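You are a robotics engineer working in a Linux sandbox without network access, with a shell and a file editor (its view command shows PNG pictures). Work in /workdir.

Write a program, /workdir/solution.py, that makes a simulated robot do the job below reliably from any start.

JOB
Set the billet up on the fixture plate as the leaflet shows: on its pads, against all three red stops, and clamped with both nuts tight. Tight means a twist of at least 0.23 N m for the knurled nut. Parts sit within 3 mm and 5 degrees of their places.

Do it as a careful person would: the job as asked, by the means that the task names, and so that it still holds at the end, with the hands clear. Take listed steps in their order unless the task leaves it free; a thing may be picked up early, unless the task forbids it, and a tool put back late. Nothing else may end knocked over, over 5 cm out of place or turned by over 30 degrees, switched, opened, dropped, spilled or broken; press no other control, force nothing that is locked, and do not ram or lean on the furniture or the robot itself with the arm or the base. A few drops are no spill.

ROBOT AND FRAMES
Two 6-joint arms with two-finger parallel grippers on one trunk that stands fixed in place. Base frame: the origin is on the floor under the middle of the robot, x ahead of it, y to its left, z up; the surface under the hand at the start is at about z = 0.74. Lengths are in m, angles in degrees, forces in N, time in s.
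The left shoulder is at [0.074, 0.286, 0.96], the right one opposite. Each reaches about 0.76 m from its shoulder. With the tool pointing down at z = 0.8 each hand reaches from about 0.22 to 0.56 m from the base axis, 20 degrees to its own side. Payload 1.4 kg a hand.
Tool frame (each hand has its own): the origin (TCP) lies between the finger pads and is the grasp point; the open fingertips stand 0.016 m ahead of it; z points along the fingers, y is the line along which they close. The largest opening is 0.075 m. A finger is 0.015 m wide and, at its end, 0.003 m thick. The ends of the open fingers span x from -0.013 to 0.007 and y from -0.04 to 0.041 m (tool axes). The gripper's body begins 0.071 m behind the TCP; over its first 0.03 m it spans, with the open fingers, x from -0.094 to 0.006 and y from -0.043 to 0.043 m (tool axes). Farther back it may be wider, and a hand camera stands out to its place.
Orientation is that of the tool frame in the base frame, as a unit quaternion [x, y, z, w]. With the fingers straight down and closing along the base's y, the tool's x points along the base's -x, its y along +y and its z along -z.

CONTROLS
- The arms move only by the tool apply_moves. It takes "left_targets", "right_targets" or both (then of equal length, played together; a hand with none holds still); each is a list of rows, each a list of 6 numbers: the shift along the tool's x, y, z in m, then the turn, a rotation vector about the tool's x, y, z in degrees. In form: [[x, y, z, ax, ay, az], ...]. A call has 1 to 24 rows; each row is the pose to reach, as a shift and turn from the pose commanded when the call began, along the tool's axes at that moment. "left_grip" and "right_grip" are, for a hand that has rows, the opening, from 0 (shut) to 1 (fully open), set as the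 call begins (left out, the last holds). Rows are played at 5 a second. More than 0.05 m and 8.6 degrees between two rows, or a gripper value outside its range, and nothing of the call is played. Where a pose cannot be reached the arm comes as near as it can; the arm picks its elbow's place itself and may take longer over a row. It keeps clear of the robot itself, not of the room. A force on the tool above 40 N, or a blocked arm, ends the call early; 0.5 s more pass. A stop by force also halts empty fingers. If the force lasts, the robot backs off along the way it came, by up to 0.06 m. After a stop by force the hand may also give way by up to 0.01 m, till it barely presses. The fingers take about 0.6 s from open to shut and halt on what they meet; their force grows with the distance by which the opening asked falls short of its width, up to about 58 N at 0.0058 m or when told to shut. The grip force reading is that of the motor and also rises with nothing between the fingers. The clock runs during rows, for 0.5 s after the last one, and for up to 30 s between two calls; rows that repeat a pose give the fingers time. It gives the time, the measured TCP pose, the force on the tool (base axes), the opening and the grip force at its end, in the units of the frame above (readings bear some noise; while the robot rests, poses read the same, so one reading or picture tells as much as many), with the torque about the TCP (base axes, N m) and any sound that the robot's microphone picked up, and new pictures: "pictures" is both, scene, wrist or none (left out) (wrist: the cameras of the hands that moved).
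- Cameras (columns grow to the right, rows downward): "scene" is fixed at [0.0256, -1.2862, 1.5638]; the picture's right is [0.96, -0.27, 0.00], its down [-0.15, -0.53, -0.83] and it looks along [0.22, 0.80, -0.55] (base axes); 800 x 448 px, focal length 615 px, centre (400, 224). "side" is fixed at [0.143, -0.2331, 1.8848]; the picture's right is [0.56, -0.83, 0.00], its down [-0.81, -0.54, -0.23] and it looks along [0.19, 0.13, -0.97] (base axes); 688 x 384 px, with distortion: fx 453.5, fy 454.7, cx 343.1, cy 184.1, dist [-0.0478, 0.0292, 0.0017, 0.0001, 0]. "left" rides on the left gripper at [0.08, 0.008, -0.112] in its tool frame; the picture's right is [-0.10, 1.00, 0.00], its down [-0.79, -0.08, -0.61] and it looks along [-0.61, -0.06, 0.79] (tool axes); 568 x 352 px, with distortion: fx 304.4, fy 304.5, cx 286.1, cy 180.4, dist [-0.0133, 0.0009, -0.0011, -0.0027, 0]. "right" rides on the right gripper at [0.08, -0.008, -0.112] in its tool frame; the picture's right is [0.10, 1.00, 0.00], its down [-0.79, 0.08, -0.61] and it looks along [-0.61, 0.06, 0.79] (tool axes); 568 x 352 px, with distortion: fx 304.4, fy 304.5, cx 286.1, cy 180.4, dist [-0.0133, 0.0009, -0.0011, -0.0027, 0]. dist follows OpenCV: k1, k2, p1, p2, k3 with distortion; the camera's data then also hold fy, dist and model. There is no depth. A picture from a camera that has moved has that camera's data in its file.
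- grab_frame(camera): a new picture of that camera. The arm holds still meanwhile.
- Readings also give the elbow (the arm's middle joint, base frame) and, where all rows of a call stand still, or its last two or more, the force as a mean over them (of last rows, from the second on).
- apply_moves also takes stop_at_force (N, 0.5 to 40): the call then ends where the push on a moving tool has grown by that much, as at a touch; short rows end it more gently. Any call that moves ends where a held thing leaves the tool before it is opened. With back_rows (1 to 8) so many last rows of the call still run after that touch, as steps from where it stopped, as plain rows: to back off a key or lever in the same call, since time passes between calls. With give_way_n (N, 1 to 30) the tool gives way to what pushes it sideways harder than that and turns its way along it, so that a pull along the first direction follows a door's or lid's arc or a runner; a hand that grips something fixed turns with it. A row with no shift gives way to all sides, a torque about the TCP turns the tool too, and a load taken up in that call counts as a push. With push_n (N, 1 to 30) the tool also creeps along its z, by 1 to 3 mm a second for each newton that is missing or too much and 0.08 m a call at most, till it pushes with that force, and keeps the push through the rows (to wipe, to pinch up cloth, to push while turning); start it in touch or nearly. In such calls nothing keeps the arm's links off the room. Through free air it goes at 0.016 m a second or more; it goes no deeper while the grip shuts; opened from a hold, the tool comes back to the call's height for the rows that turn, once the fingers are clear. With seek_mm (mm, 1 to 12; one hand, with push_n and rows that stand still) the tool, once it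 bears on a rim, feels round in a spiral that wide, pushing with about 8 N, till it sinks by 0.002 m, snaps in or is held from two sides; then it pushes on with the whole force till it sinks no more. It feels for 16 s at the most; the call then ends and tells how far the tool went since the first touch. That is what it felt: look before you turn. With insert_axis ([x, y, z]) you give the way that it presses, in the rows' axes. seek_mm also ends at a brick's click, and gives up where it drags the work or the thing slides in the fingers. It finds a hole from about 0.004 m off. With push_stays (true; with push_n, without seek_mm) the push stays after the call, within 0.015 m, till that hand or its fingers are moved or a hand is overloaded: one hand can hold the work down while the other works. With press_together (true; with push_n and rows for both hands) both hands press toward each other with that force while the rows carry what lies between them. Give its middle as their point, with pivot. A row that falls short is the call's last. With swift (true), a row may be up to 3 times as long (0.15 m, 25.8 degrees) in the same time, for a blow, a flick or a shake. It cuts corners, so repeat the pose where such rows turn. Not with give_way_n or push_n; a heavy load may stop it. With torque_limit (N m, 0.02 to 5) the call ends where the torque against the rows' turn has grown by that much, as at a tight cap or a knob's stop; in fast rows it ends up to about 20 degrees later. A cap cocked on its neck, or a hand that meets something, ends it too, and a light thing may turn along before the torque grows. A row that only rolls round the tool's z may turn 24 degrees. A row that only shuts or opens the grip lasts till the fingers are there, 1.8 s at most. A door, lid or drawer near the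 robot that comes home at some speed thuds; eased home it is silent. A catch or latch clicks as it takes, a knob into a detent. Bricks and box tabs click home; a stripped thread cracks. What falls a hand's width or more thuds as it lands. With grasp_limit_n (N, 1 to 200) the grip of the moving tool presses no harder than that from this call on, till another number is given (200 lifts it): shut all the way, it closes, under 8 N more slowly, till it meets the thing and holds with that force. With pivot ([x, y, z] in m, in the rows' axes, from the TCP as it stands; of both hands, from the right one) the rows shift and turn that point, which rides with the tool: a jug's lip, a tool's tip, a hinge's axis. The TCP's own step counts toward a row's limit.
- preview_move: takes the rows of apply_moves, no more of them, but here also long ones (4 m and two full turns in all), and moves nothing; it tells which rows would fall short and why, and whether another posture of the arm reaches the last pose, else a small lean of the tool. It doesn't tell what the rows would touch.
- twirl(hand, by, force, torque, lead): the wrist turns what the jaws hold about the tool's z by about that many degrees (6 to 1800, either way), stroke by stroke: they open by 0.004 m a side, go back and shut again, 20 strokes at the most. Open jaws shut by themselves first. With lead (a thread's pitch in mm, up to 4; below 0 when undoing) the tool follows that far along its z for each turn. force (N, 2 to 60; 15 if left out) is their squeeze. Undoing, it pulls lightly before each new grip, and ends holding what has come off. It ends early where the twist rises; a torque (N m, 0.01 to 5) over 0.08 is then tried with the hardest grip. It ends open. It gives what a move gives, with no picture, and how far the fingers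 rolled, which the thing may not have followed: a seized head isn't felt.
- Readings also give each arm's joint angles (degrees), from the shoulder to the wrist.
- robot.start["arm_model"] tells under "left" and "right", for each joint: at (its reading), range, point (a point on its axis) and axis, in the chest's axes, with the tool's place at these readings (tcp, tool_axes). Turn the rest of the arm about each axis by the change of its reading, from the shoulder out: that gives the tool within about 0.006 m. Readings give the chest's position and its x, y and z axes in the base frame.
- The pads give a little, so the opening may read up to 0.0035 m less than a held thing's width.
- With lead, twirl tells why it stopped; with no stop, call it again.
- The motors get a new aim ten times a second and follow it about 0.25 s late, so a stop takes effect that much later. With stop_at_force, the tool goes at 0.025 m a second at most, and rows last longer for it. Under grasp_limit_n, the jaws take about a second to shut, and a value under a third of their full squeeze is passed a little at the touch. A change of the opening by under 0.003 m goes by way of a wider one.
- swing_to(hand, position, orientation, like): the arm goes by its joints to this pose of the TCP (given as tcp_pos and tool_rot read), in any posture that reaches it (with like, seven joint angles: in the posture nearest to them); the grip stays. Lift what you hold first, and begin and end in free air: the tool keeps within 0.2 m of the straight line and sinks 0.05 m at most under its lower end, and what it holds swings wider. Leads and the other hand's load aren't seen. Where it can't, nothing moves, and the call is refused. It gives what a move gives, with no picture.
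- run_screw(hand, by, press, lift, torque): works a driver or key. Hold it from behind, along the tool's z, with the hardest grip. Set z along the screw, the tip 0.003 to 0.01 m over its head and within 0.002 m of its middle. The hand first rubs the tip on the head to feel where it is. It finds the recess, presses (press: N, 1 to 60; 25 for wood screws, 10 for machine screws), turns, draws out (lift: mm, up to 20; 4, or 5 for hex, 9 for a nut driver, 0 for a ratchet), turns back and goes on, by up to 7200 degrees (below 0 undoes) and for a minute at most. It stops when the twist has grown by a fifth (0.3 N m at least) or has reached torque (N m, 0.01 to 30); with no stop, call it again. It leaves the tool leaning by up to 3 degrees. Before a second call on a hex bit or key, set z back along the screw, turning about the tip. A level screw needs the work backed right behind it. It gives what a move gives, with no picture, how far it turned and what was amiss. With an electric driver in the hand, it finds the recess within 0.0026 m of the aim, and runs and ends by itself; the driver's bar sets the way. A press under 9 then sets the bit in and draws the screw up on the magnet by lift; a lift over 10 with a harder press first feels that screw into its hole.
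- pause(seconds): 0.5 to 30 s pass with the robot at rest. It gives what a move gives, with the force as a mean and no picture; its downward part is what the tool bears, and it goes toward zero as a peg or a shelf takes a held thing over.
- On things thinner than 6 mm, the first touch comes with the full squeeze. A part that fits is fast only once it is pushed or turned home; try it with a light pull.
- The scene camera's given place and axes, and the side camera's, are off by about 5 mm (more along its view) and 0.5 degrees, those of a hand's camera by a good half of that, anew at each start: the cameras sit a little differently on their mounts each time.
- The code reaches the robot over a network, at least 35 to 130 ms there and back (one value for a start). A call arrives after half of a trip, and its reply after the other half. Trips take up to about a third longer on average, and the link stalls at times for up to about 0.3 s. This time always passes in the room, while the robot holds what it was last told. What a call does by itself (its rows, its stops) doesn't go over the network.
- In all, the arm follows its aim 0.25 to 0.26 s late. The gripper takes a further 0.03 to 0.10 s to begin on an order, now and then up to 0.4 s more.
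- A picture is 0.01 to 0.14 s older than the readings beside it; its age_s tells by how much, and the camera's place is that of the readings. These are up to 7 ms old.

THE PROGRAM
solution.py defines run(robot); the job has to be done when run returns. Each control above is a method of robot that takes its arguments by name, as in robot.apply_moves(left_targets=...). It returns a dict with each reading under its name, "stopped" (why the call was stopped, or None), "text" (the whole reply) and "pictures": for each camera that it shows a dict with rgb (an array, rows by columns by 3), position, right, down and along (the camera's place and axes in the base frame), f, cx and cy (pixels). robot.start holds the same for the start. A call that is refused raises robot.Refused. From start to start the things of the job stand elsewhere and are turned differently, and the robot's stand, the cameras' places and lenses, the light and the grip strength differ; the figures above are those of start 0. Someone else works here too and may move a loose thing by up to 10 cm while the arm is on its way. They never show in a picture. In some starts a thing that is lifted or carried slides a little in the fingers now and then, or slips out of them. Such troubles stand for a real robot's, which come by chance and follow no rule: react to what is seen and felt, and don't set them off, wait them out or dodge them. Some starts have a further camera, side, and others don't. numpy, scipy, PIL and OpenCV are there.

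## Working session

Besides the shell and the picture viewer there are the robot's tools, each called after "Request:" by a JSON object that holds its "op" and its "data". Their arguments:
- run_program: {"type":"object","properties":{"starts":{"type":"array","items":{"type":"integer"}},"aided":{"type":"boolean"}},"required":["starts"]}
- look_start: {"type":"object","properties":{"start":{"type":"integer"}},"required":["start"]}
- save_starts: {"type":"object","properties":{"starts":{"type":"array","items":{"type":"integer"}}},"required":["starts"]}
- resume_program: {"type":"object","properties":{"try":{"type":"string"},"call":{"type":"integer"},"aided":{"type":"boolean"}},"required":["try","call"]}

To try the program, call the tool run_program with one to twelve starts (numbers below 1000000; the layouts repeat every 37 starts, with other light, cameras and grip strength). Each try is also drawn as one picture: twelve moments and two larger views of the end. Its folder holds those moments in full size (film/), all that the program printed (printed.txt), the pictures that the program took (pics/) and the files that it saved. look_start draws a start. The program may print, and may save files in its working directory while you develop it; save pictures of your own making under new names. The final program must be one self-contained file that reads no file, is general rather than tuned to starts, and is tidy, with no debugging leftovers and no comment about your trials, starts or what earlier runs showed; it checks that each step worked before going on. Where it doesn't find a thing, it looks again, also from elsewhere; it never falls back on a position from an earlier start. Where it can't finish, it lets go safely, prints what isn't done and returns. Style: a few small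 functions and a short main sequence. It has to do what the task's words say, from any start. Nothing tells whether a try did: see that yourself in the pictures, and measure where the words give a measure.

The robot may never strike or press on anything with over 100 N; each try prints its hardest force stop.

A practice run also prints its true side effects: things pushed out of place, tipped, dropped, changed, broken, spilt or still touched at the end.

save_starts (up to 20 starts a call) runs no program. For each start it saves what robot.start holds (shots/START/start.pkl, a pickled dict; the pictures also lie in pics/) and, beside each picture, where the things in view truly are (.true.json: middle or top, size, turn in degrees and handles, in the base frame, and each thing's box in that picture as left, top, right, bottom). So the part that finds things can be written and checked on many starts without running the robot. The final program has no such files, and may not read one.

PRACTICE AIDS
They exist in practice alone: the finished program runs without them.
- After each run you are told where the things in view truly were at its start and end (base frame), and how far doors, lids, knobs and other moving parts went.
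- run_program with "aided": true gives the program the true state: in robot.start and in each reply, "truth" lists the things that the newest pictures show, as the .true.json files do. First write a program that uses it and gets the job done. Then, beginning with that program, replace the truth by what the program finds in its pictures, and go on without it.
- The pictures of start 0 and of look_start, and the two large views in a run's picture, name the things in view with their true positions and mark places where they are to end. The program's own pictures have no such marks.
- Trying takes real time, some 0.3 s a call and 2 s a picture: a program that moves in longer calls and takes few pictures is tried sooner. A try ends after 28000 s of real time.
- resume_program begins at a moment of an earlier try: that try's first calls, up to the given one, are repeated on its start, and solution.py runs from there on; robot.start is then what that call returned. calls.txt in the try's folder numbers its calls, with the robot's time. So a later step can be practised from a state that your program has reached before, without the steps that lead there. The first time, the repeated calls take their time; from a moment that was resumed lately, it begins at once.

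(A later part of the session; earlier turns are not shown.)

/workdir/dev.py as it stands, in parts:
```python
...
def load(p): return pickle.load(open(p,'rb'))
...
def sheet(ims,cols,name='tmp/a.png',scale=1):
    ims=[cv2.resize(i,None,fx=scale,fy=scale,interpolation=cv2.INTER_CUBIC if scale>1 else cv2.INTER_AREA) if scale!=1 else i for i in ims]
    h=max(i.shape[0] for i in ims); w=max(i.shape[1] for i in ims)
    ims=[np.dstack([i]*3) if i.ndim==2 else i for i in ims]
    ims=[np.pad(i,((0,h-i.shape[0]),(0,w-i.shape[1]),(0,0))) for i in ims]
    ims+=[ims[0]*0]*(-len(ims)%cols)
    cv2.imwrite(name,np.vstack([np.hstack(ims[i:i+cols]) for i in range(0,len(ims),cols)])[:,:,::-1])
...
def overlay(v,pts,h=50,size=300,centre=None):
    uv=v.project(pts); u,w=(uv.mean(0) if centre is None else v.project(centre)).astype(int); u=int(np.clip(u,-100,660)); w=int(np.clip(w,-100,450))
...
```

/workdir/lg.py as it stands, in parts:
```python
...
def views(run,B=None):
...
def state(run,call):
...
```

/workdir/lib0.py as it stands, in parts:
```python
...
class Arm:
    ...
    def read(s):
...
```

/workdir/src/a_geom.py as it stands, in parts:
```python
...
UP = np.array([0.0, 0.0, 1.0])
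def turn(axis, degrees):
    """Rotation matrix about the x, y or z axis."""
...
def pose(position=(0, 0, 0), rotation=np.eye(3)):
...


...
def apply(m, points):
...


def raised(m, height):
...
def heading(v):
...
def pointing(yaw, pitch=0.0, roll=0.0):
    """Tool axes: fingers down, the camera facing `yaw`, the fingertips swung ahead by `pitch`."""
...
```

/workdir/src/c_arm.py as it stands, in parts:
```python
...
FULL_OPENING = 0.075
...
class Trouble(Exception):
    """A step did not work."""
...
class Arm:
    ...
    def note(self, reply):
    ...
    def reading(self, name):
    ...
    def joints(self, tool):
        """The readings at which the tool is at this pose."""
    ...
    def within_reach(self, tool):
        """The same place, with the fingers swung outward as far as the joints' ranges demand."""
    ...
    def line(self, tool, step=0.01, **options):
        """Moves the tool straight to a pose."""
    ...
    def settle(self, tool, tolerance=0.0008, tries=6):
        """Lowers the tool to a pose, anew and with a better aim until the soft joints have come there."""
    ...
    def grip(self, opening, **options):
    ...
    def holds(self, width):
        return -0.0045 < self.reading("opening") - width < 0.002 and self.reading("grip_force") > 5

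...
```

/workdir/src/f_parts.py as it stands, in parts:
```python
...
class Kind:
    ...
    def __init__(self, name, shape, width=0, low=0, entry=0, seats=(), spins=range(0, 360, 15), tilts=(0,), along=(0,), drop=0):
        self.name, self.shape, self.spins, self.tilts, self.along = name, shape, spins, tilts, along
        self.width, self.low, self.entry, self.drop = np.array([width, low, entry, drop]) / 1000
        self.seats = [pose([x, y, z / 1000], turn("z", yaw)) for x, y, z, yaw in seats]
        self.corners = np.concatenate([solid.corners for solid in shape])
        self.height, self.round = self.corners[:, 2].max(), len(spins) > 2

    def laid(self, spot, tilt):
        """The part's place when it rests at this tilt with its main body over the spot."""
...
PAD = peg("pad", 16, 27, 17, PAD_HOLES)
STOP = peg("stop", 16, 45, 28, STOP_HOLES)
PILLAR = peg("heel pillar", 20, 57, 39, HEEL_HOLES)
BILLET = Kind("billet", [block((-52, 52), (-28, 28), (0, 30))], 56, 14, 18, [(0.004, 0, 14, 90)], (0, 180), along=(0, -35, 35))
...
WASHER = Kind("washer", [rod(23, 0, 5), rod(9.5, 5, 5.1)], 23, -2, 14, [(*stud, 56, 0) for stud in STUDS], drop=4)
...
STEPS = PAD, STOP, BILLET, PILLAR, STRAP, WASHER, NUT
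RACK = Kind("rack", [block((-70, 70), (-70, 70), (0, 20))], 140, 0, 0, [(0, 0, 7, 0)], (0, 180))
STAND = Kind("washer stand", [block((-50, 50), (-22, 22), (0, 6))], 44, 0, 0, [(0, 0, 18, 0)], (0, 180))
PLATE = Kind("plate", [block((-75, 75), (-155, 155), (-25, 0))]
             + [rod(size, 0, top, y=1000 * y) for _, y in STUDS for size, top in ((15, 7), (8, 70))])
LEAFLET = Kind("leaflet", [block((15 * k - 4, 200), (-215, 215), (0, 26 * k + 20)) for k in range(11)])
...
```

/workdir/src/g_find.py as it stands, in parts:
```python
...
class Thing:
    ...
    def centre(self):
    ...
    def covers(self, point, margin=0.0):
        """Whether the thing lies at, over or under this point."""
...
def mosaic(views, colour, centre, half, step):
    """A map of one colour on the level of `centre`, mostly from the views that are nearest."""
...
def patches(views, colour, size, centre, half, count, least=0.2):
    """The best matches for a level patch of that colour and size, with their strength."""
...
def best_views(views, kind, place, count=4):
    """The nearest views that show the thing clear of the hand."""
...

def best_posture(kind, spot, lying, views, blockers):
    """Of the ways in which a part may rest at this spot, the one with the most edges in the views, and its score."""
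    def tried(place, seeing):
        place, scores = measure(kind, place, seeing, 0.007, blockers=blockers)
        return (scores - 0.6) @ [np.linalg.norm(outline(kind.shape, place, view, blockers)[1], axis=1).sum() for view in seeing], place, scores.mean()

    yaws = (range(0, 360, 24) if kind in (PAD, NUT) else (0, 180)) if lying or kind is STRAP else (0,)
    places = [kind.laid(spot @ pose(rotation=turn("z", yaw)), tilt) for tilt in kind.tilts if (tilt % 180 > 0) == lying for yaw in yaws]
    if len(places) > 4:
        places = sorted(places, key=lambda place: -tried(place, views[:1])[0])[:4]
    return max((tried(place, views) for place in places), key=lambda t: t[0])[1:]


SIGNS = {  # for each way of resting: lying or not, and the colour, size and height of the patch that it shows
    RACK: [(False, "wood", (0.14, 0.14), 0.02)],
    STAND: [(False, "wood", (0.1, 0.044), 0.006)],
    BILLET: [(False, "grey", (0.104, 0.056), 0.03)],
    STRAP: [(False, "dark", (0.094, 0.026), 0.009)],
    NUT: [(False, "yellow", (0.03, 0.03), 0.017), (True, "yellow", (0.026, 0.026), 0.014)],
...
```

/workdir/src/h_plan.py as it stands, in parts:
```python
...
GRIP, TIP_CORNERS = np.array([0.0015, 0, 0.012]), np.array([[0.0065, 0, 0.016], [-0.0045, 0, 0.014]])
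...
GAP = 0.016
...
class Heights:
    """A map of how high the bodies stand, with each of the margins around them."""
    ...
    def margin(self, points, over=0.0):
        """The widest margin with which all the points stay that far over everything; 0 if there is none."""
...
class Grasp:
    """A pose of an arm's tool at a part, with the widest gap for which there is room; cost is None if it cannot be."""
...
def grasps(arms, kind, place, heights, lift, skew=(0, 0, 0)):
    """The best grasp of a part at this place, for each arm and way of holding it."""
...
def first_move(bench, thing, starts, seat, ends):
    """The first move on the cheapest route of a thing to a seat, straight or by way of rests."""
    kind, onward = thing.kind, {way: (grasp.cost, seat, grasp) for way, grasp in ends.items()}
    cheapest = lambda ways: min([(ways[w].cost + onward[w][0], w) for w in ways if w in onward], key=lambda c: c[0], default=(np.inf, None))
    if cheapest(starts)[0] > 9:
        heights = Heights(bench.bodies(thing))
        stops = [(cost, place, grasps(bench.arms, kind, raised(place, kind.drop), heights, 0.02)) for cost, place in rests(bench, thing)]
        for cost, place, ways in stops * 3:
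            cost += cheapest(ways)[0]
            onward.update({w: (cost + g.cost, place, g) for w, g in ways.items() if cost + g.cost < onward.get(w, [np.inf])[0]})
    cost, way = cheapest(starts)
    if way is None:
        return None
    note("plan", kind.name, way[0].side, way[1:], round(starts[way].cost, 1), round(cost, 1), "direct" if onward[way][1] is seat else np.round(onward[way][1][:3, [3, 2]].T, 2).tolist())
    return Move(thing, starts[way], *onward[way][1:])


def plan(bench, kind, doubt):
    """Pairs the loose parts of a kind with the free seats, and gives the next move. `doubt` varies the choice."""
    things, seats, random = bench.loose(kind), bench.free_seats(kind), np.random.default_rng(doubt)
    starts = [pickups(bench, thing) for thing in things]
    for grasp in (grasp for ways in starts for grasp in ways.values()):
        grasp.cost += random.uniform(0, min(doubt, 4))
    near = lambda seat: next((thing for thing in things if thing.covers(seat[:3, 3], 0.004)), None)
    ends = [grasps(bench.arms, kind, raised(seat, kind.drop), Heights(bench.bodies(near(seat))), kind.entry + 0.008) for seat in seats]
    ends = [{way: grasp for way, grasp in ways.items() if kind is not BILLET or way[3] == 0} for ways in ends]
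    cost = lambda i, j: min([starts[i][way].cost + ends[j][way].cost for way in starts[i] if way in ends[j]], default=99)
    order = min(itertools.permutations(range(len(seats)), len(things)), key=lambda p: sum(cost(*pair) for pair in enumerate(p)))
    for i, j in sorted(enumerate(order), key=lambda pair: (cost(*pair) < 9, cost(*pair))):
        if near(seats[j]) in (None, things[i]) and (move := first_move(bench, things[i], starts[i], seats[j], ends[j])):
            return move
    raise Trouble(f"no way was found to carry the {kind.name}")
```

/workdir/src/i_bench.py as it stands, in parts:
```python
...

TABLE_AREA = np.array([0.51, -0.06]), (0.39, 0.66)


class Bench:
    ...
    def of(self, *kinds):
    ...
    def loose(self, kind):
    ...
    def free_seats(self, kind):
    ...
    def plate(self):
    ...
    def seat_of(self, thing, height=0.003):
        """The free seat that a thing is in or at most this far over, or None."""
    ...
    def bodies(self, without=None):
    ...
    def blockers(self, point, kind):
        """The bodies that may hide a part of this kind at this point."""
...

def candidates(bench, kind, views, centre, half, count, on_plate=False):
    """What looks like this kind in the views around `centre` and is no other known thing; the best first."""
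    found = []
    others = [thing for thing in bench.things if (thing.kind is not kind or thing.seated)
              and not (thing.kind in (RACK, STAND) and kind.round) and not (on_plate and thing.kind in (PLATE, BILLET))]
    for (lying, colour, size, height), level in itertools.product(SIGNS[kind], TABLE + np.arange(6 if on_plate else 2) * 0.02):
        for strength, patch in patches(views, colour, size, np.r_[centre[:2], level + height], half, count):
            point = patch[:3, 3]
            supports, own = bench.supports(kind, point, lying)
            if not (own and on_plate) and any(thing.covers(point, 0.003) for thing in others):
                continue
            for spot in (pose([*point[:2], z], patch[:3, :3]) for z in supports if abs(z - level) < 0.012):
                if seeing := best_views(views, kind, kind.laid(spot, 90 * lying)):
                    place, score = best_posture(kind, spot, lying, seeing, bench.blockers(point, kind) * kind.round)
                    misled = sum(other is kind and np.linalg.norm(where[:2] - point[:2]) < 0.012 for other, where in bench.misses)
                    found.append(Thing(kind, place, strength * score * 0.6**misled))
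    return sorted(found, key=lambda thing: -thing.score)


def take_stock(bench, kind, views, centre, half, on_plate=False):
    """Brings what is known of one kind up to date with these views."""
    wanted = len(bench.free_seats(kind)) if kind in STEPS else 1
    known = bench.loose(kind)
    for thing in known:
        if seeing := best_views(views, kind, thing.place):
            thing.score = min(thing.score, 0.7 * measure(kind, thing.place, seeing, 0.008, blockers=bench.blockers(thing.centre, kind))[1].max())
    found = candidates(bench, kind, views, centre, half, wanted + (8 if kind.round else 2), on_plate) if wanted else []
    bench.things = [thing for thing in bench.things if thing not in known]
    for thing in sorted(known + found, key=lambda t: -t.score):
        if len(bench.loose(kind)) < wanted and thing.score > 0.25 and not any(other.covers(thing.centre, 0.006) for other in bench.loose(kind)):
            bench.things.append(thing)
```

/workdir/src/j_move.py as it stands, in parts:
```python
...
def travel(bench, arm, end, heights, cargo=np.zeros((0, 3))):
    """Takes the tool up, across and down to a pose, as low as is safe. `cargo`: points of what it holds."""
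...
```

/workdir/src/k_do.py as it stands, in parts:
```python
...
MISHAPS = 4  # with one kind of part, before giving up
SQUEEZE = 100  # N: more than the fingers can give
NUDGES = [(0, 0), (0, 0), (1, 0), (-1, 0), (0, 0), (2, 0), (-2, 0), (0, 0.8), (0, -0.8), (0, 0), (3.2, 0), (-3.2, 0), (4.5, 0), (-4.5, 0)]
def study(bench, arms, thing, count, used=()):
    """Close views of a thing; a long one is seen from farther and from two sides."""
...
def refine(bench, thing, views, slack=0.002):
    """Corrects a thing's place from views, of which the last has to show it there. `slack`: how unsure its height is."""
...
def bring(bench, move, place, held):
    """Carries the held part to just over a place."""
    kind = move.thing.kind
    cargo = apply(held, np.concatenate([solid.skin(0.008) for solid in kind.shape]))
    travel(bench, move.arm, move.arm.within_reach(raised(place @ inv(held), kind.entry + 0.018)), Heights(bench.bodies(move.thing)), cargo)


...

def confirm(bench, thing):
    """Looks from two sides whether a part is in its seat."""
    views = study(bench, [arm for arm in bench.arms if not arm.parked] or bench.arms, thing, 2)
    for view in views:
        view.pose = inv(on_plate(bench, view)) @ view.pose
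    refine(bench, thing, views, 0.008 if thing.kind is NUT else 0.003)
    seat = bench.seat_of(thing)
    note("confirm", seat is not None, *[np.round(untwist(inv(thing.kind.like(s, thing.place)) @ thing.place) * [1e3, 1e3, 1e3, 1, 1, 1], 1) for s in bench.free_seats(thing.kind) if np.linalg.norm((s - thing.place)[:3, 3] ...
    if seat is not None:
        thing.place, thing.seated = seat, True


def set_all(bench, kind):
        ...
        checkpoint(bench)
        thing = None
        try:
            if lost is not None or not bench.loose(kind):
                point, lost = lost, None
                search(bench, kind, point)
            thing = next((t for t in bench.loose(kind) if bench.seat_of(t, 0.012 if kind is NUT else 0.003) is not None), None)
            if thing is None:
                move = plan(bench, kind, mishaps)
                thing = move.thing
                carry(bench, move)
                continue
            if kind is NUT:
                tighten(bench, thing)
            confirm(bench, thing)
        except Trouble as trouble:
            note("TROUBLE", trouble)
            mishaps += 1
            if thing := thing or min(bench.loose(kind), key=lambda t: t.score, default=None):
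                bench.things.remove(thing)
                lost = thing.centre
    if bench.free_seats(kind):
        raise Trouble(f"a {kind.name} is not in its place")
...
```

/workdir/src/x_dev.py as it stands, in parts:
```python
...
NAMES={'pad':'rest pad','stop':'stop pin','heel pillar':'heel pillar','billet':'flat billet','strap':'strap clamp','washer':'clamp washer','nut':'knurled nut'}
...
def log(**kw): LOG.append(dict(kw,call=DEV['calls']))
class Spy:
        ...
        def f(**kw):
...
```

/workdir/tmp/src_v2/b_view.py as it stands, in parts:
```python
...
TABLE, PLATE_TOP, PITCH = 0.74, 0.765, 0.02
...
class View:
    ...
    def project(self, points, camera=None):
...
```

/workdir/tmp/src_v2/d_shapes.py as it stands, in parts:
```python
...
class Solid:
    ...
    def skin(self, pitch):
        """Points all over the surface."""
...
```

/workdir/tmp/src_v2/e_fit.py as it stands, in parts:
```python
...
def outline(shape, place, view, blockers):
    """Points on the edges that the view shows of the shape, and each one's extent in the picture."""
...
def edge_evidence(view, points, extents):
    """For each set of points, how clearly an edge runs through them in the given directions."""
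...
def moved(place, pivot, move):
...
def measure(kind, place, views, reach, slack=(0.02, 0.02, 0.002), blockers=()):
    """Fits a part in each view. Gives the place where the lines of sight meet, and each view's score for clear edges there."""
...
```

```bash
cd /workdir; for s in 23 28; do echo == $s; awk '/plan billet/{p=1} p' runs/026_start$s/notes.txt | grep -v checkpoint | cut -c1-150 | head -24; done; echo == 26; awk '$1>=135' runs/026_start26/notes.txt | grep -v checkpoint | cut -c1-150 | head -16; echo == 8; awk '$1>=375' runs/026_start8/notes.txt | grep -v checkpoint | cut -c1-150 | head -16
```

```text
== 23
333 plan billet left (45, 0, -35) 16.2 27.8 [[0.39, 0.08, 0.74], [0.0, 0.0, 1.0]]
343 approach []
343 refine [0.15 0.1  0.01] [ 0.  0. -0.]
343 TROUBLE the billet is no longer where it was
355 search 3 [(1.03, array([ 0.698, -0.092,  0.755]), 1.0)]
355 TROUBLE no way was found to carry the billet
365 search 3 [(1.22, array([ 0.697, -0.091,  0.755]), 1.0)]
365 TROUBLE no way was found to carry the billet
375 search 3 [(1.11, array([ 0.698, -0.091,  0.755]), 1.0)]
375 TROUBLE no way was found to carry the billet
385 search 3 [(1.21, array([ 0.698, -0.091,  0.755]), 1.0)]
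385 TROUBLE no way was found to carry the billet
385 END Traceback (most recent call last):
  File "solution.py", line 1422, in run
    for kind in STEPS: set_all(bench,kind)
                       ~~~~~~~^^^^^^^^^^^^
  File "solution.py", line 1317, in set_all
    raise Trouble(f"a {kind.name} is not in its place")
<run_path>.Trouble: a billet is not in its place

== 28
399 plan billet right (40, 0, -35) 21.2 32.4 [[0.4, -0.22, 0.74], [0.0, 0.0, 1.0]]
409 approach [(1.14, array([-0.5,  0.2,  0. ]))]
409 refine [1.2  1.07 1.31] [ 0.1  0.1 -0. ]
413 refine [1.21 1.07 1.31 1.19] [ 0.   0.1 -0.1]
414 gripped 0.0582 [-0.9  0.6  0.5]
416 TROUBLE the billet was not picked up
426 search 3 [(1.01, array([ 0.69 , -0.013,  0.755]), 1.0)]
426 plan billet right (40, 0, -35) 17.5 28.7 [[0.4, -0.22, 0.74], [0.0, 0.0, 1.0]]
435 approach [(1.01, array([0.7, 0.1, 0.3]))]
435 refine [1.1  1.09 1.31] [-0.1 -0.1  0. ]
439 refine [1.08 1.08 1.31 1.07] [-0.1 -0.1  0.4]
442 gripped 0.0582 [-0.5 -1.1 -0.6]
444 TROUBLE the billet was not picked up
455 search 3 [(0.54, array([ 0.7  , -0.011,  0.755]), 1.0)]
467 search 7 [(0.55, array([ 0.7  , -0.011,  0.755]), 1.0)]
529 search all [(0.55, array([ 0.7  , -0.011,  0.755]), 1.0)]
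529 TROUBLE no way was found to carry the billet
538 search 3 [(0.58, array([ 0.7  , -0.011,  0.755]), 1.0)]
538 TROUBLE no way was found to carry the billet
549 search 3 [(0.58, array([ 0.7  , -0.011,  0.755]), 1.0)]
549 TROUBLE no way was found to carry the billet
549 END Traceback (most recent call last):
  File "solution.py", line 1422, in run
    for kind in STEPS: set_all(bench,kind)
== 26
136 gripped 0.0143 [ 0.4 -0.4  0.7]
141 plugs 53
141 line up [ 0.6  0.4 -0.3] [1.29 1.39 0.39 0.49 0.57] [-1.  -0.1 -0.6]
145 insert 0 0 [-0.2  0.4] [ 0.6 -0.5 -0.8] [ 2. -3. -0.]
152 plugs 53
152 plugs 66
152 refine [1.99 2.25] [ 0.2  0.1 -0.3]
152 confirm True [ 0.2  0.1 -0.3  0.   0.   0. ]
152 TROUBLE no way was found to carry the pad
163 search 3 [(1.83, array([0.399, 0.064, 0.753]), 1.0)]
163 TROUBLE no way was found to carry the pad
174 search 3 [(1.81, array([0.399, 0.064, 0.753]), 1.0)]
174 TROUBLE no way was found to carry the pad
185 search 3 [(1.82, array([0.399, 0.064, 0.753]), 1.0)]
185 TROUBLE no way was found to carry the pad
196 search 3 [(1.78, array([0.399, 0.065, 0.754]), 1.0)]
== 8
419 search all [(0.38, array([0.855, 0.557, 0.75 ]), 0.0)]
419 TROUBLE no way was found to carry the heel pillar
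425 search 3 [(0.46, array([0.985, 0.522, 0.75 ]), 0.0)]
427 TROUBLE there is no place to look from
427 END Traceback (most recent call last):
  File "solution.py", line 1422, in run
    for kind in STEPS: set_all(bench,kind)
                       ~~~~~~~^^^^^^^^^^^^
  File "solution.py", line 1317, in set_all
    raise Trouble(f"a {kind.name} is not in its place")
<run_path>.Trouble: a heel pillar is not in its place
```

```bash
cd /workdir; for s in 31 2 27 33 35; do echo == $s; grep -E "TROUBLE|CALL|search|END|confirm False|plan .*\]\]$" runs/026_start$s/notes.txt | grep -v "torque grew" | cut -c1-150 | head; done
```

```text
== 31
155 TROUBLE no way was found to carry the pad
163 search 3 [(1.39, array([0.486, 0.26 , 0.761]), 1.0)]
293 plan billet right (40, 0, -35) 5.2 16.1 [[0.4, 0.13, 0.74], [0.0, 0.0, 1.0]]
== 2
441 TROUBLE the strap is no longer where it was
449 search 3 [(1.36, array([ 0.357, -0.515,  0.746]), 1.0)]
== 27
== 33
194 plan stop left (-80, 0, 0) 0.4 12.2 [[0.28, -0.13, 0.75], [0.0, 1.0, 0.0]]
== 35
318 plan heel pillar left (-90, 0, 0) 0.1 11.1 [[0.28, 0.34, 0.75], [-0.0, -1.0, 0.0]]
```

```bash
cd /workdir; grep stock runs/026_start8/notes.txt; awk '$1>=335 && $1<=420' runs/026_start8/notes.txt | grep -E "search|plan|TROUBLE" | cut -c1-150; cat > tmp/x.py <<'EOF'
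exec(open('lg.py').read())
B=state('026_start8',100); V,N=views('026_start8',B); L=B.of(LEAFLET)[0]; print(L.place[:2,3],heading(L.place[:,0]),B.plate[:2,3],[t.centre for t in B.of(PILLAR)])
p=pose([.659-.42+B.plate[0,3],-.056+.05+B.plate[1,3],TABLE]); print([t.kind.name for t in B.things if t.covers(p[:3,3],.003)])
S=[v for c,v in V.items() if c<100]
vs=best_views(S,PILLAR,p,6); ims=[overlay(v,outline(PILLAR.shape,p,v,[])[0],45,280) for v in vs]
print(measure(PILLAR,p,vs[:4],.007)); print([(round(s,2),q[:3,3]) for s,q in patches(S,'grey',(.02,.02),np.r_[TABLE_AREA[0],TABLE+.057],TABLE_AREA[1],10)])
m=mosaic(S,'grey',np.r_[.55,-.05,TABLE+.057],(.28,.28),.002); ims.append(cv2.resize((np.clip(m,0,1)*255).astype(np.uint8),(280,280)))
B=state('026_start26',150); V,N=views('026_start26',B)
for c in [c for c in V if 152<c<=163][:3]:
    v=V[c]; ims.append(overlay(v,outline(PLATE.shape[:1],B.plate,v,[])[0],45,280,centre=np.array([.4,.064,.755])))
v=V[[c for c in V if 145<c<=152][0]]; ims.append(overlay(v,outline(PLATE.shape[:1],B.plate,v,[])[0],170,280,centre=B.plate[:3,3]))
sheet(ims,6)
EOF
python - < tmp/x.py
```

```text
95 stock [14, 15] lea0.84 rac1.53 was1.05 bil1.69 str1.37 str1.20 nut1.88 nut1.47 sto1.57 sto1.54 sto1.14 pad1.55 pad1.41 pad1.38 was1.24 was1.09 hee1.12 hee0.38
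347 TROUBLE no way was found to carry the heel pillar
355 search 3 [(0.42, array([0.999, 0.555, 0.75 ]), 0.0)]
357 TROUBLE there is no place to look from
357 TROUBLE there is no place to look from
419 search all [(0.38, array([0.855, 0.557, 0.75 ]), 0.0)]
419 TROUBLE no way was found to carry the heel pillar
[ 0.71 -0.09] 4.0 [ 0.42 -0.04] [array([0.3 , 0.08, 0.77]), array([0.85, 0.56, 0.75])]
[]
(array([[ 1.  ,  0.  ,  0.  ,  0.66],
       [ 0.  ,  1.  ,  0.  , -0.05],
       [ 0.  ,  0.  ,  1.  ,  0.74],
       [ 0.  ,  0.  ,  0.  ,  1.  ]]), array([0.78, 1.03, 0.76, 0.88]))
[(0.93, array([0.3 , 0.08, 0.8 ])), (0.62, array([ 0.55, -0.39,  0.8 ])), (0.5, array([ 0.29, -0.26,  0.8 ])), (0.49, array([ 0.31, -0.3 ,  0.8 ])), (0.39, array([ 0.35, -0.27,  0.8 ])), (0.37, array([ 0.3 , -0.28,  0.8 ])), (0.36, array([ 0.53, -0.34,  0.8 ])), (0.33, array([ 0.39, -0.25,  0.8 ])), (0.32, array([ 0.24, -0.62,  0.8 ])), (0.31, array([ 0.24, -0.37,  0.8 ]))]
```

View /workdir/tmp/a.png

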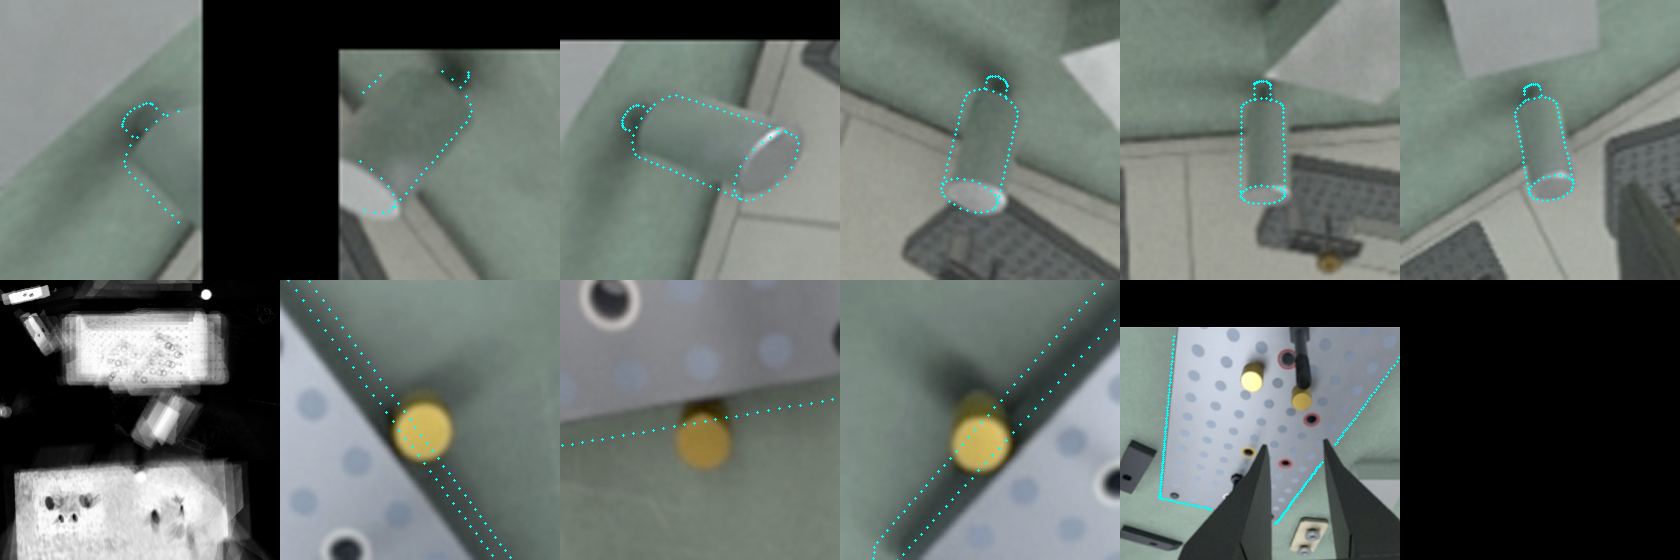

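```bash
cd /workdir; cat > tmp/x.py <<'EOF'
exec(open('lg.py').read())
B=state('026_start26',100); V,N=views('026_start26',B); S=[v for c,v in V.items() if c<170]
for name,pts,ext in (('y',lambda h:[[x,s*h,0] for x in np.arange(-.06,.06,.004) for s in(-1,1)],[.003,0,0]),('x',lambda h:[[s*h,y,0] for y in np.arange(-.14,.14,.008) for s in(-1,1)],[0,.003,0])):
    out=[]
    for h in (np.arange(.146,.158,.001) if name=='y' else np.arange(.066,.082,.001)):
        sc=[]
        for v in S:
            p=apply(B.plate,pts(h)); px=v.project(p); k=np.all((px>6)&(px<[560,345]),axis=1)
            if k.sum()>15: sc.append(edge_evidence(v,p[k][None],(v.project(p+ext)-px)[k])[0])
        out.append((round(h*1e3),round(np.mean(sc),2)))
    print(name,out)
def sweep(bench,kind,views,centre,half,count):
    step,n=.002,15; grid=np.dstack([*np.mgrid[-n:n,-n:n]*step,np.zeros((2*n,2*n))]).reshape(-1,1,3); found=[]
    for x,y in itertools.product(*(np.arange(c-h+n*step,c+h,2*n*step) for c,h in zip(centre,half))):
        place=pose([x,y,TABLE]); maps=[]
        for view in best_views(views,kind,place,4):
            points,extents=outline(kind.shape,place,view,[])
            if len(points)>10: maps.append(cv2.dilate(edge_evidence(view,points+grid,extents).reshape(2*n,2*n),np.ones((3,3))))
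        if len(maps)>1:
            m=np.mean(maps,axis=0).ravel(); found.append((m.max(),pose(grid[m.argmax(),0])@place))
    return sorted(found,key=lambda f:-f[0])[:count]
for run in ('026_start8','026_start26','026_start23','026_start27'):
    B=state(run,0); V,N=views(run,B); S=[v for c,v in V.items() if c<100]; t0=time.time()
    F=sweep(B,PILLAR,S,*TABLE_AREA,14); print(run,round(time.time()-t0),[t.centre[:2] for t in B.of(PILLAR)])
    for s,p in F:
        if not any(t.covers(p[:3,3],.003) for t in B.things if t.kind is not PILLAR):
            q,sc=measure(PILLAR,p,best_views(S,PILLAR,p),.007); print('   ',round(s,2),p[:2,3],round(sc.mean(),2))
EOF
python - < tmp/x.py
```

```text
y [(146, 0.57), (147, 0.83), (148, 1.07), (149, 1.18), (150, 1.13), (151, 0.94), (152, 0.7), (153, 0.51), (154, 0.36), (155, 0.26), (156, 0.18), (157, 0.12), (158, 0.07)]
x [(66, 0.18), (67, 0.13), (68, 0.1), (69, 0.11), (70, 0.2), (71, 0.4), (72, 0.76), (73, 1.17), (74, 1.31), (75, 1.2), (76, 0.93), (77, 0.66), (78, 0.43), (79, 0.25), (80, 0.16), (81, 0.14)]
026_start8 12 [array([0.3 , 0.08]), array([0.85, 0.56])]
    1.05 [0.3  0.08] 1.18
    0.74 [ 0.66 -0.05] 0.85
    0.56 [ 0.72 -0.31] 0.55
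    0.53 [ 0.83 -0.6 ] 0.5
    0.5 [ 0.84 -0.61] 0.4
    0.49 [ 0.83 -0.64] 0.53
026_start26 14 [array([0.56, 0.23]), array([0.6 , 0.04])]
    0.88 [0.6  0.03] 0.92
    0.88 [0.56 0.23] 0.95
    0.56 [ 0.23 -0.29] 0.2
    0.55 [0.6  0.04] 0.93
    0.53 [ 0.81 -0.69] 0.6
    0.5 [ 0.58 -0.06] 0.56
    0.46 [ 0.24 -0.71] 0.59
026_start23 14 [array([ 0.39, -0.11]), array([0.76, 0.08])]
    0.81 [ 0.38 -0.11] 0.85
    0.79 [0.76 0.08] 0.74
    0.57 [ 0.3  -0.62] 0.5
    0.54 [ 0.28 -0.69] 0.51
026_start27 13 [array([0.54, 0.09]), array([0.72, 0.1 ])]
    0.98 [0.72 0.1 ] 0.96
    0.97 [0.54 0.09] 1.05
    0.87 [0.72 0.1 ] 0.94
    0.65 [0.54 0.09] 1.05
    0.59 [ 0.3  -0.16] 0.5
    0.49 [ 0.87 -0.71] 0.52
```

```bash
cd /workdir; python - <<'EOF'
def sub(f,a,b,n=1):
    s=open(f).read(); assert s.count(a)>=1,(f,a); open(f,'w').write(s.replace(a,b))
sub('src/f_parts.py','(-155, 155)','(-150, 150)')
sub('src/f_parts.py','''        self.height, self.round =''','''        self.skin = np.concatenate([solid.skin(0.008) for solid in shape]) if width else None
        self.height, self.round =''')
sub('src/k_do.py','''    cargo = apply(held, np.concatenate([solid.skin(0.008) for solid in kind.shape]))
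''','')
sub('src/k_do.py','Heights(bench.bodies(move.thing)), cargo)','Heights(bench.bodies(move.thing)), apply(held, kind.skin))')
# edge sweep
sub('src/g_find.py','''def best_posture(''','''def silhouettes(views, kind, resting, centre, half, count):
    """The best matches for the edges of a part that rests in this pose, shifted about; with their strength."""
    step, n, found = 0.002, 15, []
    grid = np.dstack([*np.mgrid[-n:n, -n:n] * step, np.zeros((2 * n, 2 * n))]).reshape(-1, 1, 3)
    for x, y in itertools.product(*(np.arange(c - h + n * step, c + h, 2 * n * step) for c, h in zip(centre, half))):
        place = pose([x, y, 0]) @ resting
        outlines = [(view, *outline(kind.shape, place, view, ())) for view in best_views(views, kind, place)]
        maps = [edge_evidence(view, points + grid, extents).reshape(2 * n, -1) for view, points, extents in outlines if len(points) > 10]
        if len(maps) > 1:
            match = np.mean([cv2.dilate(image, np.ones((3, 3))) for image in maps], axis=0).ravel()
            found.append((match.max(), pose(grid[match.argmax(), 0] + [x, y, 0], turn("z", heading(resting[:, 1]) - 90))))
    return sorted(found, key=lambda f: -f[0])[:count]


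def best_posture(''')
s=open('src/i_bench.py').read()
a=s.index('def candidates'); b=s.index('def take_stock')
s=s[:a]+'''def hints(bench, kind, views, centre, half, count, on_plate):
    """Spots where a part of this kind may be: strength, pose, whether it lies, and the level that it was sought on.

    Colour gives most. Grey parts are also sought by their edges where they have the leaflet or the plate behind them.
    """
    for (lying, colour, size, height), level in itertools.product(SIGNS[kind], TABLE + np.arange(6 if on_plate else 2) * 0.02):
        yield from ((*hint, lying, level) for hint in patches(views, colour, size, np.r_[centre[:2], level + height], half, count))
    if kind is PILLAR:
        yield from ((*hint, False, TABLE) for hint in silhouettes(views, kind, raised(pose(), TABLE), centre, half, count))
    if on_plate and kind in (PILLAR, WASHER):
        low, high = np.maximum(centre[:2] - half, bench.plate[:2, 3] - (0.08, 0.15)), np.minimum(centre[:2] + half, bench.plate[:2, 3] + (0.08, 0.15))
        for level, yaw in [(PLATE_TOP, yaw) for yaw in range(0, 360, 15)] if kind is PILLAR else [(PLATE_TOP, 0), (bench.of(BILLET)[0].place[2, 3] + BILLET.height, 0)]:
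            resting = kind.laid(pose(UP * level, turn("z", yaw)), 90 * (kind is PILLAR))
            yield from ((*hint, kind is PILLAR, level) for hint in silhouettes(views, kind, resting, (low + high) / 2, (high - low) / 2, 1 if kind is PILLAR else count))
    if on_plate:
        yield from ((0.8, seat, False, seat[2, 3]) for seat in bench.free_seats(kind))


def candidates(bench, kind, views, centre, half, count, on_plate=False):
    """What looks like this kind in the views around `centre` and is no other known thing; the best first."""
    found = []
    others = [thing for thing in bench.things if (thing.kind is not kind or thing.seated)
              and not (thing.kind in (RACK, STAND) and kind.round) and not (on_plate and thing.kind in (PLATE, BILLET))]
    for strength, hint, lying, level in hints(bench, kind, views, centre, half, count, on_plate):
        point = hint[:3, 3]
        supports, own = bench.supports(kind, point, lying)
        taken = not (own and on_plate) and any(thing.covers(point, 0.003) for thing in others)
        if taken or kind in STEPS and min(np.linalg.norm((point - arm.base)[:2]) for arm in bench.arms) > REACH:
            continue
        for spot in (pose([*point[:2], z], hint[:3, :3]) for z in supports if abs(z - level) < 0.012):
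            if seeing := best_views(views, kind, kind.laid(spot, 90 * lying)):
                place, score = best_posture(kind, spot, lying, seeing, bench.blockers(point, kind) * kind.round)
                misled = sum(other is kind and np.linalg.norm(where[:2] - point[:2]) < 0.012 for other, where in bench.misses)
                found.append(Thing(kind, place, strength * score * 0.6**misled))
    return sorted(found, key=lambda thing: -thing.score)


'''+s[b:]
s=s.replace("TABLE_AREA = np.array([0.51, -0.06]), (0.39, 0.66)\n","TABLE_AREA = np.array([0.51, -0.06]), (0.39, 0.66)\nREACH = 0.8\n")
open('src/i_bench.py','w').write(s)
# drag
sub('src/h_plan.py','''    raise Trouble(f"no way was found to carry the {kind.name}")
''','''    return None


def dragged(thing, point, shift):
    """The places through which a thing slides, trailing and turning, when a point of it is dragged so far."""
    places, steps = [thing.place], round(np.linalg.norm(shift) / 0.006)
    for at in point + np.arange(steps)[:, None] * shift / steps:
        lever = (at - apply(places[-1], [0, 0, thing.kind.height / 2])) * [1, 1, 0]
        spin = np.cross(lever, shift / steps) / (lever @ lever + 0.035**2)
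        places.append(pose(shift / steps) @ moved(places[-1], at, np.r_[0, 0, 0, np.degrees(spin)]))
    return places


def plan_drag(bench, thing):
    """How to drag a thing with shut fingertips on its top to where it can be gripped: the arm, its pose there, the shift."""
    kind, heights, choices = thing.kind, Heights(bench.bodies(thing)), []
    around, top = Heights(bench.bodies()), apply(thing.place, kind.corners)[:, 2].max()
    for along in (0,) if kind.round else (0, -0.03, 0.03):
        point = np.r_[(thing.centre + along * thing.place[:3, 0])[:2], top]
        presses = []
        for arm, yaw, tilt in itertools.product(bench.arms, range(0, 360, 15), range(-50, 65, 5)):
            axes = pointing(yaw, tilt)
            tool = pose(point - axes @ max(TIP_CORNERS, key=lambda corner: -axes[2] @ corner), axes)
            if (cost := Grasp(arm, raised(tool, 0.003), -GAP / 2, 0.01, around).cost) is not None:
                presses.append((cost, arm, tool))
        presses.sort(key=lambda press: press[0])
        for angle, length in itertools.product(range(0, 360, 20), (0.025, 0.05, 0.09)):
            shift = turn("z", angle)[:, 0] * length
            places = dragged(thing, point, shift)
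            if all(heights.margin(apply(place, kind.skin), -0.003) for place in places[2:]):
                free = lambda arm, tool: all(Grasp(arm, pose(shift * k + UP * 0.002) @ tool, -GAP / 2, 0, heights).cost is not None for k in (1.2, 0.8, 0.4))
                if press := next((press for press in presses if free(*press[1:])), None):
                    far = min(np.linalg.norm(places[-1][:3, 3] - arm.base) for arm in bench.arms)
                    ahead = sorted(grasp.cost for grasp in grasps(bench.arms, kind, raised(places[-1], kind.drop), heights, 0.02).values())
                    choices.append((np.mean((ahead + [20] * 3)[:3]) + 60 * far + 0.5 * press[0], *press[1:], shift))
    if not choices:
        raise Trouble(f"no way was found to carry the {kind.name}")
    note("drag plan", *[(round(c[0], 1), c[1].side, np.round(c[3], 3)) for c in sorted(choices, key=lambda c: c[0])[:3]])
    return min(choices, key=lambda choice: choice[0])[1:]
''')
sub('src/k_do.py','''def confirm(''','''def drag(bench, thing):
    """Drags a thing that cannot be gripped where it lies to a better place."""
    refine(bench, thing, study(bench, bench.arms, thing, 2))
    arm, tool, shift = plan_drag(bench, thing)
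    arm.grip(0)
    travel(bench, arm, arm.within_reach(raised(tool, 0.03)), Heights(bench.bodies()))
    arm.settle(raised(tool, 0.005), 0.002, 3)
    for k in (0, 0.3, 0.6, 0.9, 1.2):
        arm.line(pose(k * shift - UP * PRESS) @ tool, 0.004)
        note("drag", k, np.round(1000 * (arm.tool - tool)[:3, 3]), np.round(arm.reading("contact_force")), [(t['centre'], t['turn']) for t in arm.reply.get('truth') or [] if NAMES[thing.kind.name] == t['name']], arm=arm)
    thing.place = pose((arm.tool - tool)[:3, 3] * [1, 1, 0]) @ thing.place
    arm.line(raised(arm.tool, 0.04), 0.008)
    arm.grip(FULL_OPENING / 2)


def confirm(''')
sub('src/k_do.py','''SQUEEZE = 100''','''PRESS = 0.02  # how far under a thing's top the soft arm is aimed to drag it
SQUEEZE = 100''')
sub('src/k_do.py','''                move = plan(bench, kind, mishaps)
                thing = move.thing
''','''                move = plan(bench, kind, mishaps)
                thing = move.thing if move else max(bench.loose(kind), key=lambda t: t.score, default=None)
                if move is None:
                    if thing:
                        drag(bench, thing)
                    raise Trouble(f"the {kind.name} could not be gripped")
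''')
sub('src/c_arm.py','< 0.002 and self.reading("grip_force")','< 0.002 + width / 12 and self.reading("grip_force")')
EOF
python - <<'EOF'
import pickle
L=pickle.load(open('/workdir/runs/026_start23/log.pkl','rb')); print([l['truth'][0] for l in L if l.get('truth')][-1])
EOF
cat > tmp/x.py <<'EOF'
exec(open('lg.py').read())
B=state('026_start26',147)
for t in B.loose(PAD):
    if B.seat_of(t) is not None: t.seated=True
plan(B,PAD,0)
B=state('026_start8',0); V,N=views('026_start8',B); S=[v for c,v in V.items() if c<100]; t0=time.time(); B.things=[t for t in B.things if t.kind is not PILLAR]
take_stock(B,PILLAR,S,*TABLE_AREA); print([(t.score,t.centre) for t in B.of(PILLAR)],time.time()-t0)
for r,c,p in (('026_start23',325,None),('026_start23',325,(.698,-.091,131)),('026_start28',395,None),('026_start28',395,(.7,-.011,53)),('026_start31',285,None)):
    B=state(r,c); th=B.of(BILLET)[0]; t0=time.time()
    if p: th.place=pose([*p[:2],TABLE],turn('z',p[2]))
    for k in range(3):
        arm,tool,shift=plan_drag(B,th); pt=apply(tool,TIP_CORNERS[0]); th.place=dragged(th,pt,shift)[-1]; print(r,arm.joints(tool),th.centre,heading(th.place[:,0]),round(time.time()-t0))
        for t in B.loose(STOP): t.seated=True
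        if plan(B,BILLET,0): break
EOF
python - < tmp/x.py
```

```text
{'name': 'rest pad', 'centre': [0.52, -0.14, 0.765], 'size': [0.016, 0.016, 0.027], 'yaw': 91.0, 'tilt': 0, 'foot_top_z': [0.751, 0.778]}
plan pad right (5, 0, 0) 2.9 3.2 direct
[(1.2391466838803826, array([0.3 , 0.08, 0.77])), (0.6326898855268228, array([ 0.66, -0.05,  0.77]))] 12.566913604736328
drag plan (46.5, 'right', array([ 0.02, -0.09,  0.  ])) (58.4, 'right', array([0.01, 0.02, 0.  ])) (58.9, 'right', array([0.02, 0.02, 0.  ]))
026_start23 [ 18.25  71.51  41.17  33.8  -27.09 -35.31] [ 0.68 -0.15  0.75] 179.0837189125311 2
plan billet right (40, 0, 0) 6.4 9.7 direct
drag plan (57.7, 'right', array([-0.07, -0.06,  0.  ])) (58.0, 'right', array([-0.04, -0.03,  0.  ])) (61.6, 'right', array([-0.04,  0.03,  0.  ]))
026_start23 [ 13.16  75.99  39.07  14.53 -14.37 -12.01] [ 0.66 -0.14  0.76] 71.04958657276862 2
plan billet right (40, 0, 0) 5.9 9.1 direct
drag plan (59.9, 'right', array([-0.03, -0.04,  0.  ])) (60.4, 'right', array([-0.02,  0.01,  0.  ])) (62.1, 'right', array([-0.02, -0.01,  0.  ]))
026_start28 [ 18.35  70.97  49.22  13.93 -18.68 -19.62] [ 0.66 -0.07  0.75] 69.10499017805206 2
plan billet right (45, 0, 0) 8.8 13.5 direct
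drag plan (55.8, 'right', array([-0.04, -0.03,  0.  ])) (59.8, 'right', array([-0.03, -0.04,  0.  ])) (60.8, 'right', array([-0.02, -0.02,  0.  ]))
026_start28 [ 19.43  77.11  36.77  19.96 -17.89 -18.83] [ 0.66 -0.05  0.76] 46.23243474483861 1
plan billet right (45, 0, 0) 4.4 9.1 direct
drag plan (44.3, 'right', array([-0.02, -0.09,  0.  ])) (44.8, 'right', array([-0.01, -0.05,  0.  ])) (45.8, 'right', array([-0.02, -0.09,  0.  ]))
026_start31 [ 13.87  72.28  43.91  21.28 -12.72  -9.07] [ 0.67 -0.2   0.75] 169.99587117889814 3
plan billet right (35, 0, 0) 3.4 5.9 direct
```

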